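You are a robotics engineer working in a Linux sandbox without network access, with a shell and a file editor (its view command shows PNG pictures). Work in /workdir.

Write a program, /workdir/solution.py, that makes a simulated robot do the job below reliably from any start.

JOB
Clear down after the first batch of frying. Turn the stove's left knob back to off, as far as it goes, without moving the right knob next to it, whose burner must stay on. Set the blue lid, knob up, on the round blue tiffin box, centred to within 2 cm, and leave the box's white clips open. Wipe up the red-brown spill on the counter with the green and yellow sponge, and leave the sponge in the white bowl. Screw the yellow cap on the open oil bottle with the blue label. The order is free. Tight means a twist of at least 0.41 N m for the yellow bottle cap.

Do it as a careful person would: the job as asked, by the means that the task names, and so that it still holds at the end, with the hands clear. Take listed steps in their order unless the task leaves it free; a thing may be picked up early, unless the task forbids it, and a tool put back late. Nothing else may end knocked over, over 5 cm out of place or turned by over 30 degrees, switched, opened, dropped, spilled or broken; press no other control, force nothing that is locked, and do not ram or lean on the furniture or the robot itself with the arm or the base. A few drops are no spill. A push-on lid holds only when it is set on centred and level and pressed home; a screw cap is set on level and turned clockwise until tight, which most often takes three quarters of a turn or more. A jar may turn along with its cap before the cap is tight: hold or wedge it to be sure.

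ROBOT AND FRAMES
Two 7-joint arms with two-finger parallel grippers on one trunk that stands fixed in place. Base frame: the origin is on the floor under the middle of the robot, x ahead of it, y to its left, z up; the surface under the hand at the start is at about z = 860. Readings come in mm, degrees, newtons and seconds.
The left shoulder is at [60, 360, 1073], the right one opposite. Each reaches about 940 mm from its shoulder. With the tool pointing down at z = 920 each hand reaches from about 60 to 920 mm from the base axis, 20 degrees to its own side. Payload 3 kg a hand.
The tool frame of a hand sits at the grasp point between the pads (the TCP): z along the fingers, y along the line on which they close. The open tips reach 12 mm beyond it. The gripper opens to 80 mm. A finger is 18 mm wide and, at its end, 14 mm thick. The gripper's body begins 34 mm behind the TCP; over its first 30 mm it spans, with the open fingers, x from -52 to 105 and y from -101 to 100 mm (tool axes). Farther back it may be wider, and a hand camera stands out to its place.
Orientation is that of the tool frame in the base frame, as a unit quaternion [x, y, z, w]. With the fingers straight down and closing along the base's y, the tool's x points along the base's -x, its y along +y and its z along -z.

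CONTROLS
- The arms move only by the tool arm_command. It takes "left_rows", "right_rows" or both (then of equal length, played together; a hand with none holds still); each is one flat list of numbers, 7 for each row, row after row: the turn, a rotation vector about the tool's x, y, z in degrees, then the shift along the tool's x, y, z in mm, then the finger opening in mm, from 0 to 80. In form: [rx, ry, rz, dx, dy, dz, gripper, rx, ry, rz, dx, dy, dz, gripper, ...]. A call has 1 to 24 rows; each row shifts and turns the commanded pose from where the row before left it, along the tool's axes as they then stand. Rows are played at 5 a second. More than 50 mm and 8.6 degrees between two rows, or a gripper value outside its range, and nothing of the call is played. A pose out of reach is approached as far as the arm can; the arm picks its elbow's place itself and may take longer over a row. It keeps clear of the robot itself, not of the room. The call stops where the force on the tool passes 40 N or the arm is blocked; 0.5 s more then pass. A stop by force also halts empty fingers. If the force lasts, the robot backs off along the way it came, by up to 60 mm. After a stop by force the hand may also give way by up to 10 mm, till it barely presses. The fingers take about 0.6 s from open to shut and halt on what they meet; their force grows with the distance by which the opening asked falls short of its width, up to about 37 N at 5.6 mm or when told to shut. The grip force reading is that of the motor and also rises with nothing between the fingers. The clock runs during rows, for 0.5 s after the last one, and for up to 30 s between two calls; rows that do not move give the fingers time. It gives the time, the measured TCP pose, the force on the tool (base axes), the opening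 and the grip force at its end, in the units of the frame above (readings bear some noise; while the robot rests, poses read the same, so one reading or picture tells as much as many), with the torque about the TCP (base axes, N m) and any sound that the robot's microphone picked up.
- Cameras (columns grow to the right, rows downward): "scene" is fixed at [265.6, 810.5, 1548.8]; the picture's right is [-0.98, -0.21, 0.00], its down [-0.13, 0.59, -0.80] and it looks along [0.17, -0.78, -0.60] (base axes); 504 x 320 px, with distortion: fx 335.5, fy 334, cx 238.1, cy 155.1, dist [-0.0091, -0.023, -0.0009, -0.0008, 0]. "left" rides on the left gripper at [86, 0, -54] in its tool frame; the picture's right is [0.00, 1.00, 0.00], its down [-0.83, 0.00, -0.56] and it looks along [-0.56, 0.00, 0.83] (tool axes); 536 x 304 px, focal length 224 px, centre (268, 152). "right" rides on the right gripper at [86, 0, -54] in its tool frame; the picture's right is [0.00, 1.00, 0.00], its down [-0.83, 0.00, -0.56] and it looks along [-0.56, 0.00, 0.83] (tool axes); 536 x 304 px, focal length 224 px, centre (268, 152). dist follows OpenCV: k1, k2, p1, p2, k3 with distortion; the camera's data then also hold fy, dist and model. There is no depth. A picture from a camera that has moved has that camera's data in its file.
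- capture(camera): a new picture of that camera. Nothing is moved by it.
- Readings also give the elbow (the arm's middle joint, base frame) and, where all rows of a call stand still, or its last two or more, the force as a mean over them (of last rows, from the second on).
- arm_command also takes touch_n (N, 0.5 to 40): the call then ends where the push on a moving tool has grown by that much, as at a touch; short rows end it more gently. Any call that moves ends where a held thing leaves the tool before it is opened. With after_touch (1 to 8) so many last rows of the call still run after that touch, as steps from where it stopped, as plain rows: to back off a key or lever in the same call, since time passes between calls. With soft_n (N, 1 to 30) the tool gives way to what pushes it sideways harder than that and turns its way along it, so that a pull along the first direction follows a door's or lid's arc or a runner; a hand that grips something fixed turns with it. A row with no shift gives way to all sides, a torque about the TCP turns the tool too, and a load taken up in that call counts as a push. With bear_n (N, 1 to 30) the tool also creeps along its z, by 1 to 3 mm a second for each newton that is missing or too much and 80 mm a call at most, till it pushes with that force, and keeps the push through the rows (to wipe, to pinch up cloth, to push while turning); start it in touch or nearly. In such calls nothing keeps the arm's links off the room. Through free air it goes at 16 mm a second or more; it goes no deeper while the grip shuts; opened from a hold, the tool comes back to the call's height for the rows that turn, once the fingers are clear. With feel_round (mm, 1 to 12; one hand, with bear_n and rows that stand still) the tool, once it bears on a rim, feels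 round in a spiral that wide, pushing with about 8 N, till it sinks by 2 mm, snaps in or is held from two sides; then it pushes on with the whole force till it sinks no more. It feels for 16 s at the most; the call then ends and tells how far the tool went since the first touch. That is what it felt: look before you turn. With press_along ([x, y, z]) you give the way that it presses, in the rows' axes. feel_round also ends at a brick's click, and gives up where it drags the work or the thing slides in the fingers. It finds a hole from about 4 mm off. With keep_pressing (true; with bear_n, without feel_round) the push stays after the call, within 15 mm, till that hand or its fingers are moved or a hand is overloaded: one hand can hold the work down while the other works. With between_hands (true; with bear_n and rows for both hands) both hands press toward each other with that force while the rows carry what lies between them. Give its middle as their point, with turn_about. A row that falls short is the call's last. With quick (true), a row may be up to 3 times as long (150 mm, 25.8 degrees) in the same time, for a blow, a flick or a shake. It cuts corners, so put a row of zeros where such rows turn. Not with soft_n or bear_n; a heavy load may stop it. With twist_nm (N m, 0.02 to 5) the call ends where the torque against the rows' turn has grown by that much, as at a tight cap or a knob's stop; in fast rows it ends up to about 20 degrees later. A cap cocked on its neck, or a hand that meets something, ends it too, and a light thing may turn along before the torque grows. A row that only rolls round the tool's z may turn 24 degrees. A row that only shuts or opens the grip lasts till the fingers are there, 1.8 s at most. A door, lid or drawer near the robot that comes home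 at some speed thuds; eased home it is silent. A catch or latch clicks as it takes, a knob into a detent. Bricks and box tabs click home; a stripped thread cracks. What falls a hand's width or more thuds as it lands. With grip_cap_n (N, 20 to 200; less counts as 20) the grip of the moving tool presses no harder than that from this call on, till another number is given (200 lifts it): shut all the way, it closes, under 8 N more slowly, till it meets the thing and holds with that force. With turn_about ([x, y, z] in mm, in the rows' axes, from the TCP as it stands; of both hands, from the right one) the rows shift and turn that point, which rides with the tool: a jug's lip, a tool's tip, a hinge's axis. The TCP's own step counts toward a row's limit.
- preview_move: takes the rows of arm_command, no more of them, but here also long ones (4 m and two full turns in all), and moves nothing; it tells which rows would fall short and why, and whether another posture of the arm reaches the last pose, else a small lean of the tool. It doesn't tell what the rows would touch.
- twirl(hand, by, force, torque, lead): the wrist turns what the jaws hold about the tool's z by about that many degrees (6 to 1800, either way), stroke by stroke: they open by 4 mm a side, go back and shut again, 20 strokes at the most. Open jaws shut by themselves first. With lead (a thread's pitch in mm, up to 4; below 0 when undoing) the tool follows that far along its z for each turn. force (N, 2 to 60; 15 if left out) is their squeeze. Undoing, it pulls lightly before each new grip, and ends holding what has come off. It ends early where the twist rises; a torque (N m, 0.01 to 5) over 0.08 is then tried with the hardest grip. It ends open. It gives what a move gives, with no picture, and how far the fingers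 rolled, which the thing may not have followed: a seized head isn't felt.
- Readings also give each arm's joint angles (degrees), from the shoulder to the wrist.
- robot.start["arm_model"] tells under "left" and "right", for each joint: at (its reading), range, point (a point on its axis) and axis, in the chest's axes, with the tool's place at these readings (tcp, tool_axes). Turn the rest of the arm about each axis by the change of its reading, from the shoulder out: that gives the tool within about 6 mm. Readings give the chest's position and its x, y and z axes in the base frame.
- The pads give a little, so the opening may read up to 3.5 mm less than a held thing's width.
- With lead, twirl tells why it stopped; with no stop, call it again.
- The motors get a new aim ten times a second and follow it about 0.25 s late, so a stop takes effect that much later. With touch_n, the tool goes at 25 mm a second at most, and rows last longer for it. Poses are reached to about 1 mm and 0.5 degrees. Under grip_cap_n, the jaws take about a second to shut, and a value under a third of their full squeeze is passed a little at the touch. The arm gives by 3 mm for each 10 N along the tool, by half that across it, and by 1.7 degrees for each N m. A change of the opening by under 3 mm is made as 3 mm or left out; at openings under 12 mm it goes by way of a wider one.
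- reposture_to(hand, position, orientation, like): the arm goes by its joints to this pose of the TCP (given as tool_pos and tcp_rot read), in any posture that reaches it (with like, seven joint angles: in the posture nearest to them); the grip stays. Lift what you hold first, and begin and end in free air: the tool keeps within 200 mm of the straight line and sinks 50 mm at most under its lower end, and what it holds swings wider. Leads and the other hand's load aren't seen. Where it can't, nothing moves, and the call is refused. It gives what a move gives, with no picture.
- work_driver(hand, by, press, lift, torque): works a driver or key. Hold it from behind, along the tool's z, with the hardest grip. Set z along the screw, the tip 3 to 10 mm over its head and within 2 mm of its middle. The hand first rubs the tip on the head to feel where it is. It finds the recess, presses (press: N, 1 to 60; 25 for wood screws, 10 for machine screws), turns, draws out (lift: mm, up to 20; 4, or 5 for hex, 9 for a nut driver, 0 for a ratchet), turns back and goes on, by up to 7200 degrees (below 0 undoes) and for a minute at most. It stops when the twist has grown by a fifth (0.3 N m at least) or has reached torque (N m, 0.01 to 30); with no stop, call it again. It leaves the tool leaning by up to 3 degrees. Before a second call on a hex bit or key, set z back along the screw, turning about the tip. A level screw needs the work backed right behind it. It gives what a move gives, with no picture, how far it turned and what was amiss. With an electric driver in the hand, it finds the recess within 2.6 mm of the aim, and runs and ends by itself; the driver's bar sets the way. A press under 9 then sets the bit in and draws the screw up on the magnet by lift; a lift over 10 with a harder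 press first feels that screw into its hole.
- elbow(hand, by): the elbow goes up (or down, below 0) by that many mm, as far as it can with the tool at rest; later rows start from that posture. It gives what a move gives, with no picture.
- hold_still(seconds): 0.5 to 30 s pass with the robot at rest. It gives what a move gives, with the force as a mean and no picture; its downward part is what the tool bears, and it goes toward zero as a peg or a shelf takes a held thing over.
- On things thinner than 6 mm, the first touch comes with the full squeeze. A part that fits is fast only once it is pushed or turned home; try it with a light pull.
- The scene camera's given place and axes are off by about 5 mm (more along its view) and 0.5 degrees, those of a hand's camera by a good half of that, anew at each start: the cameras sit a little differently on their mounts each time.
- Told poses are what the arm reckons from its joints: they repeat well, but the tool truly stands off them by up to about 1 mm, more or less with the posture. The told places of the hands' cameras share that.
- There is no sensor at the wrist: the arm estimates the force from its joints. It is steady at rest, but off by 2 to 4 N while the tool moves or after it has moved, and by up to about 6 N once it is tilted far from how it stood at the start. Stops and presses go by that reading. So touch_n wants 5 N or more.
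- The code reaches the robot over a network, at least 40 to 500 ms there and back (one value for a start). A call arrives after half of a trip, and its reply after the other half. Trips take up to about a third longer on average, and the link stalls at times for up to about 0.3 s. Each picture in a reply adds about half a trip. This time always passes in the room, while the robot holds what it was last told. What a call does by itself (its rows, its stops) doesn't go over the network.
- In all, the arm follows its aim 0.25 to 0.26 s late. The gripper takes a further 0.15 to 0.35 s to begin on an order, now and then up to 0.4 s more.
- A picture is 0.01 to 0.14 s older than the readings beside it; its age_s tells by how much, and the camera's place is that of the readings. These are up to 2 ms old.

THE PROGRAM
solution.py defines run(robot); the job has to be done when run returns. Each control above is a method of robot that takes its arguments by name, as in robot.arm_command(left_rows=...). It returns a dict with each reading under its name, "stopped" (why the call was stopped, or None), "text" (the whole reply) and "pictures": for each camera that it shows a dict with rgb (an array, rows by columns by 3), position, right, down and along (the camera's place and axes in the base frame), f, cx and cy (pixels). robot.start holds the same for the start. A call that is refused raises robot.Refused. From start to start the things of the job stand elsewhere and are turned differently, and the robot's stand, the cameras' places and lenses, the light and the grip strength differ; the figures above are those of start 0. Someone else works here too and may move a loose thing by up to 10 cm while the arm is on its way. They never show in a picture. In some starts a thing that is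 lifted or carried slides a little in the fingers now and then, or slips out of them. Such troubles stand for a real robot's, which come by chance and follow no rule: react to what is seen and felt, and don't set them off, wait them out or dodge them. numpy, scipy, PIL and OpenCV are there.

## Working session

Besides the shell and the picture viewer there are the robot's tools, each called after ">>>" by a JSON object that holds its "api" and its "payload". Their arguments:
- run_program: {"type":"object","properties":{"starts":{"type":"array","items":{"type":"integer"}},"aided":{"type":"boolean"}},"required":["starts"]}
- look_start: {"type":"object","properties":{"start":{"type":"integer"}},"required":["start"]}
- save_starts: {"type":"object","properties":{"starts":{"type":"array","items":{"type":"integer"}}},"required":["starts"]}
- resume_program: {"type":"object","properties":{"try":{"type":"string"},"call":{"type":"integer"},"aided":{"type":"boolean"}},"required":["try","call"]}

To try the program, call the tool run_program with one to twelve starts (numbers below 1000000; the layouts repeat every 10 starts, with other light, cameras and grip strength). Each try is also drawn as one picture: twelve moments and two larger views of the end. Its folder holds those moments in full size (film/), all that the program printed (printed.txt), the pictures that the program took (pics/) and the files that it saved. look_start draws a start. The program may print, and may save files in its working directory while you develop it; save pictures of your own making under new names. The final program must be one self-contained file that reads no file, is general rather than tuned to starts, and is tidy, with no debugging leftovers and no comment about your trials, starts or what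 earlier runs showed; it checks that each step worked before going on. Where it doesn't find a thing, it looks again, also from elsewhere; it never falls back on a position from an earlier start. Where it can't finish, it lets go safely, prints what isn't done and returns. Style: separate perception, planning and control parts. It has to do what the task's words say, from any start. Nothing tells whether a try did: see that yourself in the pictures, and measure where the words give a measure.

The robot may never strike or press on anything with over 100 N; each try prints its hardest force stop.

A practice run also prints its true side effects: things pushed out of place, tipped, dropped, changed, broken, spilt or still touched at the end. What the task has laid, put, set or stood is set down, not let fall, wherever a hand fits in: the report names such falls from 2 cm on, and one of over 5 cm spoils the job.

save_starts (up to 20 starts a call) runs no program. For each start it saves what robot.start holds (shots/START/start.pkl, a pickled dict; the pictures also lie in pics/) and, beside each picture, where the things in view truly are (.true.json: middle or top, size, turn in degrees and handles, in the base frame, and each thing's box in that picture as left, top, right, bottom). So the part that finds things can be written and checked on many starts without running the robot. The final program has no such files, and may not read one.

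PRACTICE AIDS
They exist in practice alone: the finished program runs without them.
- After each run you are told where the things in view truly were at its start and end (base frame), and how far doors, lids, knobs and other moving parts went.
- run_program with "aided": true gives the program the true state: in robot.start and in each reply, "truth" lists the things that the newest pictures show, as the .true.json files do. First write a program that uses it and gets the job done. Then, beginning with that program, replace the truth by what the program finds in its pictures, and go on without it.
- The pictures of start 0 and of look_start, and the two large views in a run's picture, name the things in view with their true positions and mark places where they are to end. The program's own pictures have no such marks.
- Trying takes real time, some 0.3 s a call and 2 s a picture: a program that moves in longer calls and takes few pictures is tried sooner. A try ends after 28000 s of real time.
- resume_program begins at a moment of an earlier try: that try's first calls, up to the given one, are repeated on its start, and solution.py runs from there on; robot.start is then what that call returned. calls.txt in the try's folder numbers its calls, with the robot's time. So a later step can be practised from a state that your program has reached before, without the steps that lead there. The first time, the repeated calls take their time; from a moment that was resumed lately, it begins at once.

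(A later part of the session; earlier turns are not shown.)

```bash
cd /workdir && cat src/40_control.py src/50_job.py
```

```text
# ======================================================================================
# Control
# ======================================================================================

class Trouble(Exception):
    """A step did not go as planned."""


class Link:
    """The robot and its latest readings."""

    def __init__(self, robot):
        self.robot, self.readings = robot, robot.start

    def call(self, control, **arguments):
        try:
            self.readings = getattr(self.robot, control)(**arguments)
        except self.robot.Refused as refusal:
            raise Trouble(f"{control} was refused: {refusal}") from refusal
        return self.readings

    def picture(self, camera):
        return self.robot.capture(camera=camera)["pictures"][camera]


class Arm:
    ROWS_PER_CALL, TURN_PER_ROW = 24, 8.0

    def __init__(self, link, hand):
        self.link, self.hand = link, hand
        self.model = ArmModel(link.robot.start, hand)
        self.aim, self.opening = self.pose, 80.0
        self.mount = np.zeros(6)
        self.load = None
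        self.way_out = None
        self.other = None
        self.parked = None

    def reading(self, name):
        return self.link.readings[f"{self.hand}_{name}"]

    @property
    def pose(self):
        return Pose(np.array(self.reading("tool_pos"), float), Rotation.from_quat(self.reading("tcp_rot")).as_matrix())

    @property
    def joints(self):
        return np.array(self.reading("joint angles"), float)

    @property
    def gap(self):
        return self.reading("finger_gap")

    def park(self):
        """Marks the room that the arm now takes up as the room that the other one has to keep out of."""
        self.parked = np.vstack([self.model.links(self.joints), placed(HAND_BODY, self.pose)])

    def holds(self, name):
        least, most = GRIPS[name].gaps
        return least < self.gap < most and self.reading("finger_force") > 2.5

    def view(self, of_load=False):
        covers = finger_hulls(self.gap) + ([self.load.points * (1.08, 1.08, 1.25)] if self.load and not of_load else [])
        pose = self.pose
        return View(self.link.picture(self.hand), self.mount, [cover @ pose.R.T + pose.p for cover in covers])

    def rows_through(self, poses, step):
        """Rows from the commanded pose through these, each with the pose that it leads to."""
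        now, rows = self.aim, []
        for pose in poses:
            spin = Rotation.from_matrix(now.R.T @ pose.R).as_rotvec(degrees=True)
            count = max(1, int(np.ceil(max(distance(pose.p, now.p) / step, np.linalg.norm(spin) / self.TURN_PER_ROW))))
            shift, rotation = (pose.p - now.p) / count, Rotation.from_rotvec(spin / count, degrees=True).as_matrix()
            for _ in range(count):
                row = [*(spin / count), *(shift @ now.R), self.opening]
                now = Pose(now.p + shift, now.R @ rotation)
                rows.append((row, now))
        return rows

    def play(self, poses, step, retries=4, **options):
        """Goes through the poses; tells whether it was stopped on the way."""
        rows = self.rows_through(poses, step)
        for first in range(0, len(rows), self.ROWS_PER_CALL):
            batch = rows[first:first + self.ROWS_PER_CALL]
            reply = self.link.call("arm_command", **options,
                                   **{f"{self.hand}_rows": [float(value) for row, _ in batch for value in row]})
            self.aim = batch[-1][1]
            astray = distance(self.aim.p, self.pose.p) > (15 if "bear_n" in options else 8)
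            if reply["stopped"] or astray:
                break
        if reply["stopped"] or "bear_n" in options or distance(self.aim.p, self.pose.p) > 2:
            self.aim = self.pose
        if self.load and not self.holds(self.load.name):
            name, self.load = self.load.name, None
            raise Trouble(f"the {name} slipped out of the {self.hand} hand")
        # A soft load that settles in the fingers can pass for one that has left them.
        alarm = re.search(r"row (\d+).*left the tool", str(reply["stopped"]))
        if alarm and self.load and retries:
            rest = rows[first + min(int(alarm.group(1)), len(batch)) - 1:]
            return self.play([pose for _, pose in rest], step, retries - 1, **options)
        return bool(reply["stopped"]) or astray

    def move(self, *poses, step=None):
        """Goes through the poses in free air."""
        stopped = self.play(poses, step or (25 if self.load else 40))
        if stopped and distance(self.pose.p, poses[-1].p) > 8:
            raise Trouble(f"the {self.hand} hand was stopped short: {self.link.readings['stopped'] or 'out of reach'}")

    def settle(self, pose, step=20):
        """Goes to a pose and takes out what error is left."""
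        self.move(pose, step=step)
        if distance(self.pose.p, pose.p) > 0.9:
            self.aim = self.pose
            self.move(pose)

    def touch(self, pose, step, force=6.0):
        """Goes toward a pose until it meets something; tells whether it did."""
        return self.play([pose], step, touch_n=force)

    def stay(self, rows, **options):
        return self.play([self.aim] * rows, 1.0, **options)

    def grip(self, opening, most=200.0):
        self.opening = opening
        self.stay(1, grip_cap_n=most)

    def release(self, opening):
        self.load = None
        self.grip(opening)

    def ease_open(self, opening):
        """A squeezed thing springs back, and would rock if the fingers did not stay close round it at first."""
        self.grip(opening - 10)
        self.grip(opening)

    def travel(self, pose, joints):
        """Goes by the joints to a pose high over the counter, in the planned posture."""
        self.link.call("reposture_to", hand=self.hand, position=pose.p.tolist(), like=joints.tolist(),
                       orientation=Rotation.from_matrix(pose.R).as_quat().tolist())
        arrived = distance(self.pose.p, pose.p) < 8
        self.aim = pose if arrived else self.pose
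        if not arrived:
            raise Trouble(f"the {self.hand} hand did not get to where it was sent")

    def twirl(self, degrees, lead, torque):
        """Turns what is between the fingers. Gives how far they rolled and whether the torque was reached."""
        self.load = None
        text = self.link.call("twirl", hand=self.hand, by=degrees, force=20, lead=lead, torque=torque)["text"]
        self.aim, self.opening = self.pose, float(np.clip(self.gap, 0, 80))
        rolled = re.search(r"fingers rolled: (-?[\d.]+)", text)
        return abs(float(rolled.group(1))) if rolled else 0.0, "rose to the torque" in text


# ======================================================================================
# The job: looking, fetching and setting down
# ======================================================================================

COUNTER_HEIGHT = 860.0
# Further places to look from: ahead, out to the arm's side, height over the counter, and yaw.
LOOKOUTS = [(330, 60, 340, 0), (580, 240, 340, 0), (330, 470, 340, 0), (520, 20, 340, 40), (420, 200, 340, -40)]


class Worker:
    def __init__(self, robot):
        link = Link(robot)
        self.arms = [Arm(link, hand) for hand in HANDS]
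        self.arms[0].other, self.arms[1].other = self.arms[::-1]
        self.scene = Scene(COUNTER_HEIGHT)
        self.planner = Planner(self.scene)

    def upper_first(self):
        return sorted(self.arms, key=lambda arm: -arm.pose.p[2])

    def rise(self, arm):
        if arm.way_out:
            pose, arm.way_out = arm.way_out, None
            arm.move(pose, step=15)
        if self.planner.overhead(arm.pose).p[2] > arm.pose.p[2] + 35:
            arm.move(self.planner.overhead(arm.aim))

    def go(self, arm, plan):
        """Brings the hand to the first pose of a plan."""
        if plan is None:
            raise Trouble(f"the {arm.hand} hand has no clear way there")
        pose, joints = plan.poses[0], plan.joints[0]
        if arm.load:
            arm.move(*self.planner.carry(arm, pose, joints))
        elif distance(arm.pose.p, pose.p) > 3 or np.abs(arm.joints - joints).max() > 4:
            self.rise(arm)
            arm.travel(pose, joints)

    def rest(self, arm):
        self.go(arm, self.planner.stand_by(arm) if arm.load else self.planner.lookout(arm))
        arm.park()

    def recognise(self, views, wanted=(), **options):
        """Notes the things that the views show. Gives the sightings of the wanted ones."""
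        elsewhere = self.scene.done_with | {arm.load.name for arm in self.arms if arm.load}
        sightings = {}
        for name in SHAPES:
            known = self.scene.things.get(name)
            if name in elsewhere or not (known or name in wanted):
                continue
            if known and known.lean.any():
                found = filter(None, (fit(view, known, **options) for view in views))
            else:
                found = [seen for z in self.scene.levels(name)
                         for seen in find(views, name, z, known and known._replace(p=at(known.p, z)), **options)]
            best = best_of(seen for seen in found if self.scene.allows(seen.thing))
            if best and name in wanted:
                sightings[name] = best
            if best and (name in wanted or best.support > 0.7 and distance(best.thing.p, known.p) > 15):
                self.scene.note(best.thing._replace(yaw=clip_bearing(views, best.thing)) if name == "box" else best.thing)
        return sightings

    def look(self, arm, name):
        return self.recognise([arm.view()], [name], least_shown=0.3).get(name)

    def views_from(self, arm, plans):
        """Takes a picture from the pose of each plan, and goes back to rest."""
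        views = []
        for plan in plans:
            self.go(arm, plan)
            views.append(arm.view())
        self.rest(arm)
        return views

    def survey(self):
        """Looks over the whole counter from both resting places. Gives the views."""
        scene = self.scene
        for arm in self.upper_first():
            self.rest(arm)
        views = [arm.view() for arm in self.arms]
        self.recognise(views, SHAPES)
        things = list(scene.things.values())
        on_counter = WORKSPACE.xy[..., 0] > front_edge(views, scene.counter) + 20
        scene.bare_room = WORKSPACE.room(other_things(views, scene.counter, things) | ~on_counter)
        scene.clutter_room = WORKSPACE.room(other_things(views, scene.counter + CLUTTER_HEIGHT - 15, things) & on_counter)
        return views

    def search(self, detect, what):
        """Looks from place after place until detect finds what it is after in the views taken so far."""
        views = self.survey()
        for lookout, arm in itertools.product(LOOKOUTS, self.arms):
            found = detect(views)
            if found is not None:
                return found
            plan = self.planner.lookout(arm, *lookout)
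            if plan and not arm.load:
                views += self.views_from(arm, [plan])
        raise Trouble(f"the {what} is not to be seen")

    def locate(self, name, afresh=False):
        if afresh:
            self.scene.things.pop(name, None)
        if name not in self.scene.things:
            self.search(lambda views: self.recognise(views[-2:], [name]).get(name), name)
        return self.scene.things[name]

    def calibrate_cameras(self):
        """Each hand looks at a round thing from several sides, which tells how its camera sits on its mount."""
        self.survey()
        for arm in (arm for arm in self.arms if not arm.mount.any()):
            thing = min(map(self.locate, ("lid", "bowl")), key=lambda thing: distance(thing.p, arm.model.shoulder))
            sightings = [best_of(find([view], thing.name, thing.p[2], thing, any_height=True))
                         for view in self.views_from(arm, self.planner.views_round(arm, thing))]
            calibration = calibrate(list(filter(None, sightings)), self.scene.counter)
            if calibration is None:
                raise Trouble(f"the views of the {thing.name} do not agree")
            arm.mount, self.scene.counter = calibration.mount, calibration.counter
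        self.scene.things.clear()

    def approach(self, arm, name, plan_for):
        """Follows a plan for a thing up to its last pose but one, looking at each and planning anew if the thing
        has been moved. Gives the last pose, set right by the last look; None if there is no plan."""
        for _ in range(5):
            thing = self.locate(name)
            plan = plan_for(thing)
            if plan is None:
                return None
            self.go(arm, plan)
            there, shift = False, np.zeros(3)
            for index, pose in enumerate(plan.poses[:-1]):
                if index:
                    arm.settle(shifted(pose, shift), step=25)
                if index == 1:
                    arm.way_out = arm.aim
                view = arm.view()
                seen = self.recognise([view], [name], least_shown=0.3)
                now = self.scene.things[name]
                there, shift = bool(seen) or there and filling(view, now) > 0.6, now.p - thing.p
                if not is_alike(now, thing) or index and not there:
                    break
            else:
                self.scene.tried.append(plan.poses[-1])
                return shifted(plan.poses[-1], shift)
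            self.rise(arm)
            if not there:
                self.scene.tried.append(plan.poses[-1])
                self.locate(name, afresh=True)
        raise Trouble(f"the {name} could not be closed in on")

    def bring(self, arm, name, plan_for):
        """Carries the load over a thing, and after it if it has been moved. Gives the plan's last pose."""
        for _ in range(4):
            thing = self.locate(name)
            plan = plan_for(thing)
            self.go(arm, plan)
            self.recognise([arm.view(), arm.other.view()], [name], least_shown=0.3)
            if distance(self.scene.things[name].p, thing.p) < 10:
                return plan.poses[-1]
        raise Trouble(f"the {name} could not be closed in on")

    def take_hold(self, arm, name, **options):
        grip = GRIPS[name]
        arm.opening = grip.wide
        pose = self.approach(arm, name, lambda thing: self.planner.grasp(arm, thing, **options))
        if pose is None:
            raise Trouble(f"the {arm.hand} hand has no clear grasp on the {name}")
        arm.settle(backed(pose, NEAR))
        if arm.touch(pose, 4.0, force=10) and distance(arm.pose.p, pose.p) > 5:
            raise Trouble(f"the fingers met something before they were round the {name}")
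        arm.grip(grip.shut, grip.force)
        if not arm.holds(name):
            raise Trouble(f"the fingers closed without the {name}")
        self.scene.tried.clear()

    def pick(self, arm, name, upright):
        """Grasps a thing, lifts it a little and holds it level."""
        self.take_hold(arm, name, upright=upright)
        thing = self.scene.things.pop(name)
        load = held_as(thing, arm.pose)
        arm.load, arm.way_out = load._replace(offset=load.offset * (1, 0, 1)), None
        arm.move(backed(arm.aim, 45), step=12)
        if thing.lean.any():
            clear = backed(arm.aim, HOVER - 45)
            arm.move(clear, Pose(at(clear.p, self.scene.counter + 180), tipping(thing).T @ clear.R))

    def fetch(self, arm, name, upright=True):
        """Gets a thing into this hand, by way of a better spot if it is out of reach or too close to another."""
        if arm.load and arm.load.name == name:
            return
        helper = arm.other if arm.other.load else self.planner.helper(arm, self.locate(name), upright)
        if helper:
            if not helper.load:
                self.rest(helper.other)
                self.pick(helper, name, upright=False)
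            self.put_aside(helper, arm)
            self.rest(arm.other)
        self.pick(arm, name, upright)

    def check_load(self, arm):
        """Measures where the load sits in the fingers by now; tells whether it looks as it should."""
        pose, load = arm.pose, arm.load
        expected = Thing(load.name, pose.p + pose.R @ load.offset, 0.0)
        seen = fit(arm.view(of_load=True), expected, any_height=True, least_shown=0.3)
        if seen:
            load = held_as(seen.thing, pose)
            arm.load = load._replace(offset=load.offset * (1, 0, 1))
        return seen is not None

    def lower(self, arm, pose):
        """Lowers the load until it bears. Gives how far above the pose that was; None if it met nothing."""
        arm.settle(shifted(pose, 14 * Z), step=15)
        return arm.pose.p[2] - pose.p[2] if arm.touch(shifted(pose, -10 * Z), 1.5) else None

    def let_go(self, arm):
        """Opens the fingers round the load, notes where it stands and backs out."""
        pose, load = arm.pose, arm.load
        self.scene.things[load.name] = Thing(load.name, pose.p + pose.R @ load.offset, bearing(pose.R[:, 0]))
        arm.release(min(GRIPS[load.name].wide, 72))
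        arm.move(backed(arm.aim, BACK_OUT), step=15)

    def put_aside(self, arm, taker):
        plan = self.planner.put_aside(arm, taker)
        self.go(arm, plan)
        self.lower(arm, plan.poses[-1])
        name = arm.load.name
        self.let_go(arm)
        self.scene.things[name].p[2] = self.scene.counter

    def slide(self, name, to):
        """Moves a thing straight along the counter, hardly lifting it."""
        arm = self.planner.slider(self.arms, self.locate(name), to)
        if arm is None:
            raise Trouble(f"there is no clear way to slide the {name}")
        self.rest(arm.other)
        self.take_hold(arm, name, to=to)
        thing, start = self.scene.things[name], arm.aim
        arm.move(shifted(start, 6 * Z), step=2)
        arm.touch(shifted(start, to - thing.p + 6 * Z), 5, force=15)
        shift = at(arm.aim.p - start.p, 0)
        arm.way_out = shifted(arm.way_out, shift)
        arm.move(shifted(start, shift), step=1.5)
        arm.ease_open(GRIPS[name].wide)
        self.scene.note(thing._replace(p=thing.p + shift))
        self.survey()
        if distance(self.scene.things[name].p, to) > 20:
            raise Trouble(f"the {name} did not get to where it was to be slid")

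    def make_way(self, margin):
        """Slides aside a thing that leaves an action too little room, and remembers where it belongs."""
        moved = self.planner.way_made(self.arms, margin)
        if moved:
            if moved.name in ("box", "bottle"):
                self.scene.homes.setdefault(moved.name, self.scene.things[moved.name].p)
            self.slide(moved.name, moved.p)

    def make_safe(self):
        """After trouble: sets down what is held, lets go of the rest and brings both hands clear."""
        for arm in self.upper_first():
            with contextlib.suppress(Trouble):
                if not arm.load:
                    arm.release(80 if arm.gap > 50 else 60)
                    self.rest(arm)
        for arm in self.arms:
            with contextlib.suppress(Trouble):
                if arm.load:
                    self.put_aside(arm, arm)
                self.rest(arm)
```

```bash
cd /workdir && cat src/60_steps.py; cat dev/hook.py
```

```text
# ======================================================================================
# The job: its steps
# ======================================================================================

CAP_TORQUE, CAP_LEAD = 0.65, 3.5
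WIPING_FORCE = 6.0
ONE_DROP, FEW_DROPS = 20, 70  # In cells of the map of stains.
LEAST_KNOB_MERIT, LEAST_WIPING_MERIT, LEAST_GRASP_MERIT = 6.0, -26.0, -10.0
ATTEMPTS = 7


def find_knob(worker, arm):
    """Looks along the back of the counter for the stove's panel. Gives the views that show it."""
    scene, views = worker.scene, []
    for x, y in ((690, 200), (690, 40), (620, -100), (740, 120), (600, 330)):
        plan = worker.planner.reach(arm, Pose(np.array([x, y, scene.counter + CRUISE]), facing(0, 25)))
        if plan:
            worker.go(arm, plan)
            views.append(arm.view())
            scene.knob = find_left_knob(views[-3:], scene.counter) if len(views) > 1 else None
            if scene.knob is not None:
                return views[-3:]
    raise Trouble("the stove's knobs are not to be seen")


def sweep_bar(arm, knob, R, angle):
    """Feels for the front of the bar, then gets a fingertip behind its upper end and pushes that over and down.
    Tells whether the knob came up against its stop."""
    def place(ahead, right, up):
        return knob_pose(knob, R, arm.opening, ahead, right, up)

    arm.settle(place(-14, 0, 0), step=12)
    if not arm.touch(place(10, 0, 0), 0.6):
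        return False
    front = arm.pose.p[0] - place(0, 0, 0).p[0]
    behind_bar = 17.5 * heading(175 - angle)
    arm.move(place(front - 5, 0, 0), step=5)
    arm.settle(place(front - 5, *behind_bar), step=8)
    stopped = False
    if not (arm.touch(place(front + 3.5, *behind_bar), 2, force=10) or arm.touch(place(front + 3.5, 15, 10), 2.5, force=18)):
        end = place(front + 3.5, 15, -12)
        stopped = arm.touch(end, 1.0, force=14) or distance(arm.pose.p, end.p) > 4
    # Drawn back along the knob's axis, the finger cannot drag the bar off its stop.
    arm.play([shifted(arm.aim, -8 * X), shifted(arm.aim, 10 * Z - 18 * X)], 2)
    return stopped


def turn_knob_off(worker):
    scene, arm = worker.scene, worker.arms[0]
    worker.survey()
    views = find_knob(worker, arm)
    worker.make_way(lambda planner: margin_of(planner.knob(arm, scene.knob)[:1], LEAST_KNOB_MERIT))
    plan, gap = worker.planner.knob(arm, scene.knob)
    worker.go(arm, plan)
    arm.grip(gap)
    before = plan.poses[1]
    arm.move(before, step=25)
    arm.way_out, at_stop = before, False
    for attempt in range(4):
        view = arm.view()
        knob = find_left_knob([views[0], views[-1], view, view], scene.counter, scene.knob)
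        if knob is None:
            raise Trouble("the knobs do not show from close by")
        scene.knob = knob
        angle = bar_angle(view, knob)
        if at_stop and abs(angle - BAR_AT_OFF) < 7:
            return
        if attempt < 3:
            at_stop = sweep_bar(arm, knob, before.R, angle)
            arm.move(before, step=15)
    raise Trouble("the knob's bar does not point to off")


def rub(arm, over_landing, dabs, laps, lowest):
    """Dabs, so that the liquid is soaked up rather than pushed about, then rubs round.
    The sponge creeps up in the fingers as it is pressed on, so they are kept from going under lowest."""
    def press(poses):
        bearing_down = {"bear_n": WIPING_FORCE} if arm.pose.p[2] > lowest + 1.5 else {}
        arm.play([Pose(at(pose.p, max(arm.aim.p[2], lowest)), pose.R) for pose in poses], 12, **bearing_down)

    def skim_to(pose):
        arm.move(*(Pose(at(p, level + 8), pose.R) for p in (arm.aim.p, pose.p)), step=12)

    level = dabs[0].p[2]
    for dab in dabs:
        skim_to(dab)
        if arm.touch(shifted(dab, -2 * Z), 2.5, force=10) and arm.pose.p[2] > level + 4:
            raise Trouble("the sponge met something above the counter")
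        press([dab] * 8)
    for first in range(0, len(laps), 9):
        press(laps[first:first + 9])
    arm.load = slid(arm.load, max(level - 3 - arm.pose.p[2], 0))
    skim_to(over_landing)
    arm.move(over_landing, step=15)


def make_room_to_wipe(worker, stains):
    def at_stains(planner):
        return margin_of([planner.wipe(arm, stains) for arm in worker.arms], LEAST_WIPING_MERIT)

    def at_sponge(planner):
        return margin_of([planner.grasp(arm, planner.scene.things["sponge"]) for arm in worker.arms], LEAST_GRASP_MERIT)

    for name in ("sponge", "bowl", "box"):
        worker.locate(name)
    worker.make_way(at_stains)
    worker.make_way(lambda planner: min(at_stains(planner), at_sponge(planner)))


def wipe_spill(worker):
    scene, planner = worker.scene, worker.planner

    def stains_in(views):
        return find_stains(views, scene.spill, scene.counter, scene.things.values())

    if not scene.rubbed:
        scene.spill = worker.search(lambda views: find_spill(views, scene.counter, scene.things.values()), "spill")
    stains = worker.search(stains_in, "spill")
    if not scene.rubbed and len(stains) <= FEW_DROPS:
        stains = np.array([scene.spill + size * heading(a) for size in (15, 30) for a in range(0, 360, 6)])
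    if len(stains) <= ONE_DROP:
        return
    make_room_to_wipe(worker, stains)
    arm = planner.wiper(worker.arms, stains)
    lowest = scene.counter + 15
    for _ in range(5):
        if not arm or len(stains) <= ONE_DROP:
            break
        worker.fetch(arm, "sponge")
        worker.recognise([arm.other.view()])
        plan = planner.wipe(arm, stains)
        if plan is None or plan.poses[-1].p[2] < lowest + 4:
            break
        worker.go(arm, plan)
        scene.rubbed = True
        rub(arm, plan.poses[0], plan.poses[1:-len(LAPS)], plan.poses[-len(LAPS):], lowest)
        above, views = planner.overhead(load_pose(arm.load, at(scene.spill, scene.counter), arm.aim.R), 15), []
        for ahead in (25, -70):
            arm.move(Pose(at(arm.aim.p, above.p[2]), above.R), shifted(above, ahead * above.R[:, 0]))
            views.append(arm.view())
        stains = stains_in(views)
        if stains is None:
            stains = worker.search(stains_in, "spill")
    if len(stains) > FEW_DROPS:
        raise Trouble("stains are left on the counter")


def stow_sponge(worker):
    scene, planner = worker.scene, worker.planner
    views = [] if any(arm.load for arm in worker.arms) else worker.survey()
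    arm = nearest(worker.arms, worker.locate("bowl").p)
    if not views or not lies_in_bowl(views[worker.arms.index(arm)], scene.things["bowl"]):
        worker.fetch(arm, "sponge")
        pose = worker.bring(arm, "bowl", lambda bowl: planner.put_in_bowl(arm, bowl))
        arm.move(shifted(pose, 25 * Z), step=15)
        if arm.touch(pose, 2.5) and arm.pose.p[2] > pose.p[2] + 14:
            raise Trouble("the sponge met something above its place in the bowl")
        worker.let_go(arm)
        del scene.things["sponge"]
        arm.move(shifted(arm.aim, 80 * Z))
        if not lies_in_bowl(arm.view(), scene.things["bowl"]):
            raise Trouble("the sponge is not in the bowl")
    scene.put_away("sponge")


def seat_cap(worker, arm, bottle):
    """Sets the held cap on the neck, feeling round for it if it lands on the rim."""
    across, along = arm.other.pose.R.T[1:] * (1, 1, 0)
    for aside in (0 * along, 4.5 * along, -4.5 * along, 4.5 * across, -4.5 * across):
        worker.check_load(arm)
        seated = load_pose(arm.load, bottle.p + CAP_SEAT * Z + aside, arm.aim.R)
        arm.settle(shifted(seated, 22 * Z), step=10)
        if arm.touch(shifted(seated, -8 * Z), 1.0):
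            if arm.pose.p[2] > seated.p[2] + 4.5:
                arm.stay(4, bear_n=10, feel_round=6)
            if arm.pose.p[2] < seated.p[2] + 4.5:
                return
        arm.move(Pose(at(arm.aim.p, seated.p[2] + 40), arm.aim.R), step=8)
    raise Trouble("the cap does not go onto the neck")


def screw_cap_on(worker):
    scene, planner = worker.scene, worker.planner
    worker.survey()
    holder, arm = worker.arms
    if planner.grasp(holder, worker.locate("bottle")) is None:
        holder, arm = arm, holder
    worker.fetch(arm, "cap")
    worker.rest(arm)
    worker.take_hold(holder, "bottle")
    holder.park()
    bottle = scene.things["bottle"]
    worker.go(arm, planner.put(arm, bottle.p + NECK_TOP * Z, ("bottle",), hover=40))
    seat_cap(worker, arm, bottle)
    cap = arm.pose.p + arm.pose.R @ arm.load.offset
    arm.release(48)
    arm.settle(Pose(cap + GRIPS["cap"].height * Z, arm.aim.R), step=3)
    total, tight = 0.0, False
    for _ in range(3):
        rolled, tight = arm.twirl(720, CAP_LEAD, CAP_TORQUE)
        total += rolled
        if tight:
            break
    arm.grip(60)
    arm.move(shifted(arm.aim, 60 * Z), step=15)
    holder.ease_open(GRIPS["bottle"].wide)
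    if not tight or total < 180:
        raise Trouble("the cap did not screw down")
    scene.put_away("cap")


def put_back(worker):
    for name, home in worker.scene.homes.items():
        worker.survey()
        if distance(worker.locate(name).p, home) > 20:
            worker.slide(name, home)


def inspect_lid(worker, arm, views):
    """A lid that is close to the box, or does not show lying flat, may be leaning on it."""
    scene, box, lid = worker.scene, worker.scene.things["box"], worker.scene.things.get("lid")
    if not lid or distance(lid.p[:2], box.p[:2]) < radius_of("box") + radius_of("lid") + 20:
        views = views + worker.views_from(arm, worker.planner.views_of_sides(arm, box))
        scene.things.pop("lid", None)
        if leaning := find_leaning_lid(views, box):
            scene.note(leaning)
        else:
            worker.recognise(views, ["lid"])


def close_box(worker):
    scene, planner = worker.scene, worker.planner
    views = worker.survey()
    arm = nearest(worker.arms, worker.locate("box").p)
    inspect_lid(worker, arm, views)
    # The lid hides the box from the hand that carries it, so the box is measured first.
    worker.go(arm, planner.view_over(arm, scene.things["box"]))
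    worker.look(arm, "box")
    seat = scene.things["box"].p + LID_SEAT * Z
    worker.fetch(arm, "lid", upright=False)
    worker.go(arm, planner.put(arm, seat, ("box",), hover=110))
    worker.recognise([arm.other.view()])
    if distance(scene.things["box"].p[:2], seat[:2]) > 12:
        raise Trouble("the box has been moved")
    worker.check_load(arm)
    high = worker.lower(arm, load_pose(arm.load, seat, arm.aim.R))
    if high is None or high > 9:
        raise Trouble("the lid does not meet the box where it should")
    worker.let_go(arm)
    arm.move(shifted(arm.aim, 50 * Z))
    seen = worker.look(arm, "lid")
    if not seen or distance(seen.thing.p, seat) > 9:
        raise Trouble("the lid does not sit in the middle of the box")


STEPS = [("calibrate the hand cameras", Worker.calibrate_cameras),
         ("turn the left knob off", turn_knob_off),
         ("wipe up the spill", wipe_spill),
         ("leave the sponge in the bowl", stow_sponge),
         ("screw the cap on the oil bottle", screw_cap_on),
         ("put back what was in the way", put_back),
         ("set the lid on the box", close_box)]


def run(robot):
    worker = Worker(robot)
    for what, step in STEPS:
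        for _ in range(ATTEMPTS):
            try:
                step(worker)
            except Trouble as trouble:
                print(f"Trying to {what}: {trouble}.")
                worker.make_safe()
            else:
                print(f"Done: {what}.")
                break
        else:
            print(f"NOT DONE: {what}.")
    worker.make_safe()


# ---- development hook ----
import pickle, os, time as _time, traceback
_run, _log, _shots, _truth = run, open('log.txt', 'w'), [], {}
_NAMES = {'lid': 'tiffin lid', 'box': 'blue tiffin box', 'bottle': 'blue oil bottle', 'cap': 'yellow bottle cap', 'sponge': 'sponge', 'bowl': 'cereal bowl'}
_n = [0]
def _l(*a): print(*a, file=_log, flush=True)
def _r(v, k=1): return np.round(np.array(v, float), k).tolist()
def _see(reply):
    for t in reply.get('truth') or []: _truth[t['name']] = t
_call = Link.call
def _call2(self, control, **a):
    _n[0] += 1
    r = _call(self, control, **a); _see(r)
    h = a.get('hand') or ('left' if 'left_rows' in a else 'right')
    opts = {k: v for k, v in a.items() if k not in ('left_rows', 'right_rows', 'hand', 'position', 'orientation', 'like')}
    extra = ';'.join(l[:150] for l in r['text'].split('\n') if not l.startswith(('left_', 'right_', 'chest', 't:', 'left joints', 'right joints')))
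    _l(f"{_n[0]} t{r['t']:.0f} {control[:5]} {h[0]} n{len(a.get(h + '_rows', [])) // 7}", opts or '', _r(r[h + '_tool_pos']), 'gap', r[h + '_finger_gap'], r[h + '_finger_force'], 'F', _r(r[h + '_wrist_force'], 0), 'q', [int(v) for v in r[h + '_joint angles']], extra)
    return r
Link.call = _call2
def _picture(self, camera):
    _n[0] += 1
    r = self.robot.capture(camera=camera); _see(r)
    _shots.append(dict(n=_n[0], cam=camera, pic=r['pictures'][camera], truth=r.get('truth'), state={k: v for k, v in self.readings.items() if k not in ('pictures', 'text', 'truth', 'arm_model')}))
    _l(_n[0], 'shot', len(_shots) - 1, camera)
    return r['pictures'][camera]
Link.picture = _picture
_view = Arm.view
def _view2(self, *a, **k):
    v = _view(self, *a, **k); _shots[-1].update(mount=self.mount.copy(), load=self.load and tuple(self.load), open=v.open > 0.5); return v
Arm.view = _view2
def _err(thing):
    t = _truth.get(_NAMES[thing.name])
    if not t or 'centre' not in t: return ''
    c = np.array(t['centre'], float); c[2] = c[2] - 16 if thing.name == 'sponge' else t['foot_top_z'][0]
    return f'err {_r(thing.p - c)}'
_note = Scene.note
def _note2(self, thing):
    _l('   note', thing.name, _r(thing.p), round(thing.yaw), _r(thing.lean, 0) if thing.lean.any() else '', _err(thing)); _note(self, thing)
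Scene.note = _note2
def _wrap(name, show):
    f = globals()[name]
    def g(*a, **k):
        r = f(*a, **k); _l('   ' + name, show(r)); return r
    globals()[name] = g
_wrap('calibrate', lambda r: r and (_r(r[0], 2), _r(r[1:], 2)))
_wrap('match_panel', lambda r: (round(float(r[0]), 2), r[1]))
_wrap('bar_angle', str)
_wrap('find_leaning_lid', lambda r: r and (_r(r.p), _r(r.lean), _truth.get('tiffin lid', {}).get('centre')))
_wrap('find_spill', str)
_wrap('find_stains', lambda r: r if r is None else (len(r), _r(r.mean(0)) if len(r) else ''))
_wrap('lies_in_bowl', str)
_check = Worker.check_load
def _check2(self, arm):
    old = arm.load.offset; r = _check(self, arm); p = arm.pose
    _l('   check_load', r, _r(old), '->', _r(arm.load.offset), _err(Thing(arm.load.name, p.p + p.R @ arm.load.offset, 0))); return r
Worker.check_load = _check2
_go = Worker.go
def _go2(self, arm, plan):
    if plan: _l('   go', arm.hand, 'merit %.0f' % plan.merit, _r(plan.poses[-1].p), 'yaw %.0f tilt %.0f' % (wrap(bearing(plan.poses[-1].R[:, 1]) - 90), np.degrees(np.arccos(np.clip(-plan.poses[-1].R[2, 2], -1, 1)))), [int(v) for v in plan.joints[0]])
    return _go(self, arm, plan)
Worker.go = _go2
_travel = Arm.travel
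def _travel2(self, pose, joints):
    P = _W[0].planner; q0 = self.joints
    c = min(P.clearance(np.vstack([placed(np.vstack([HAND_BODY, finger_balls(80)]), self.model.forward(q)[0]), self.model.links(q)])) for q in np.linspace(q0, joints, 15))
    if c < 35: _l('   TRAVEL clearance %.0f' % c)
    return _travel(self, pose, joints)
Arm.travel = _travel2
_W = []
def _step(what, f):
    def g(w):
        _W[:] = [w]
        _l('=====', what, 'after call', _n[0], 'mounts', [_r(a.mount, 2) for a in w.arms], 'counter', _r(w.scene.counter))
        if _MOUNTS is not None and what.startswith('calib'):
            w.arms[0].mount, w.arms[1].mount = np.array(_MOUNTS[min(_MOUNTS, key=lambda t: abs(t - w.arms[0].link.readings['t']))] if isinstance(_MOUNTS, dict) else _MOUNTS); return
        try: f(w)
        except Trouble as t: _l('TROUBLE', t); raise
    return what, g
_MOUNTS, _ONLY, _FIRST = None, None, 0
def run(robot):
    _see(robot.start); _n[0] = _FIRST
    if 'arm_model' not in robot.start: robot.start['arm_model'] = _MODEL
    STEPS[:] = [_step(*s) for i, s in enumerate(STEPS) if _ONLY is None or i in _ONLY]
    t = _time.process_time()
    try: _run(robot)
    except Exception: traceback.print_exc(file=_log); print(traceback.format_exc()[-700:])
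    finally:
        pickle.dump(_shots, open('shots.pkl', 'wb')); _log.flush(); print('calls', _n[0], 'cpu %.0f' % (_time.process_time() - t))
_DROP = None
_rows_through = Arm.rows_through
def _rows2(self, poses, step):
    global _DROP
    rows = _rows_through(self, poses, step)
    if _DROP and self.load and self.load.name == 'lid' and 'box' in _W[0].scene.things and len(rows) > 10:
        box = _W[0].scene.things['box'].p
        d = _DROP[int(self.link.robot.start['pictures']['left']['rgb'].astype(int).sum()) % len(_DROP)] if 'pictures' in self.link.robot.start else _DROP[0]
        k = next(i for i, (_, p) in enumerate(rows) if distance(p.p[:2], box[:2]) < d + 35)
        rows = rows[:k + 3]
        for row, _ in rows[k:]: row[6] = 60.0
        _DROP = None; _l('DROP at', d, _r(rows[k][1].p)); print('drop at', d)
    return rows
Arm.rows_through = _rows2
```

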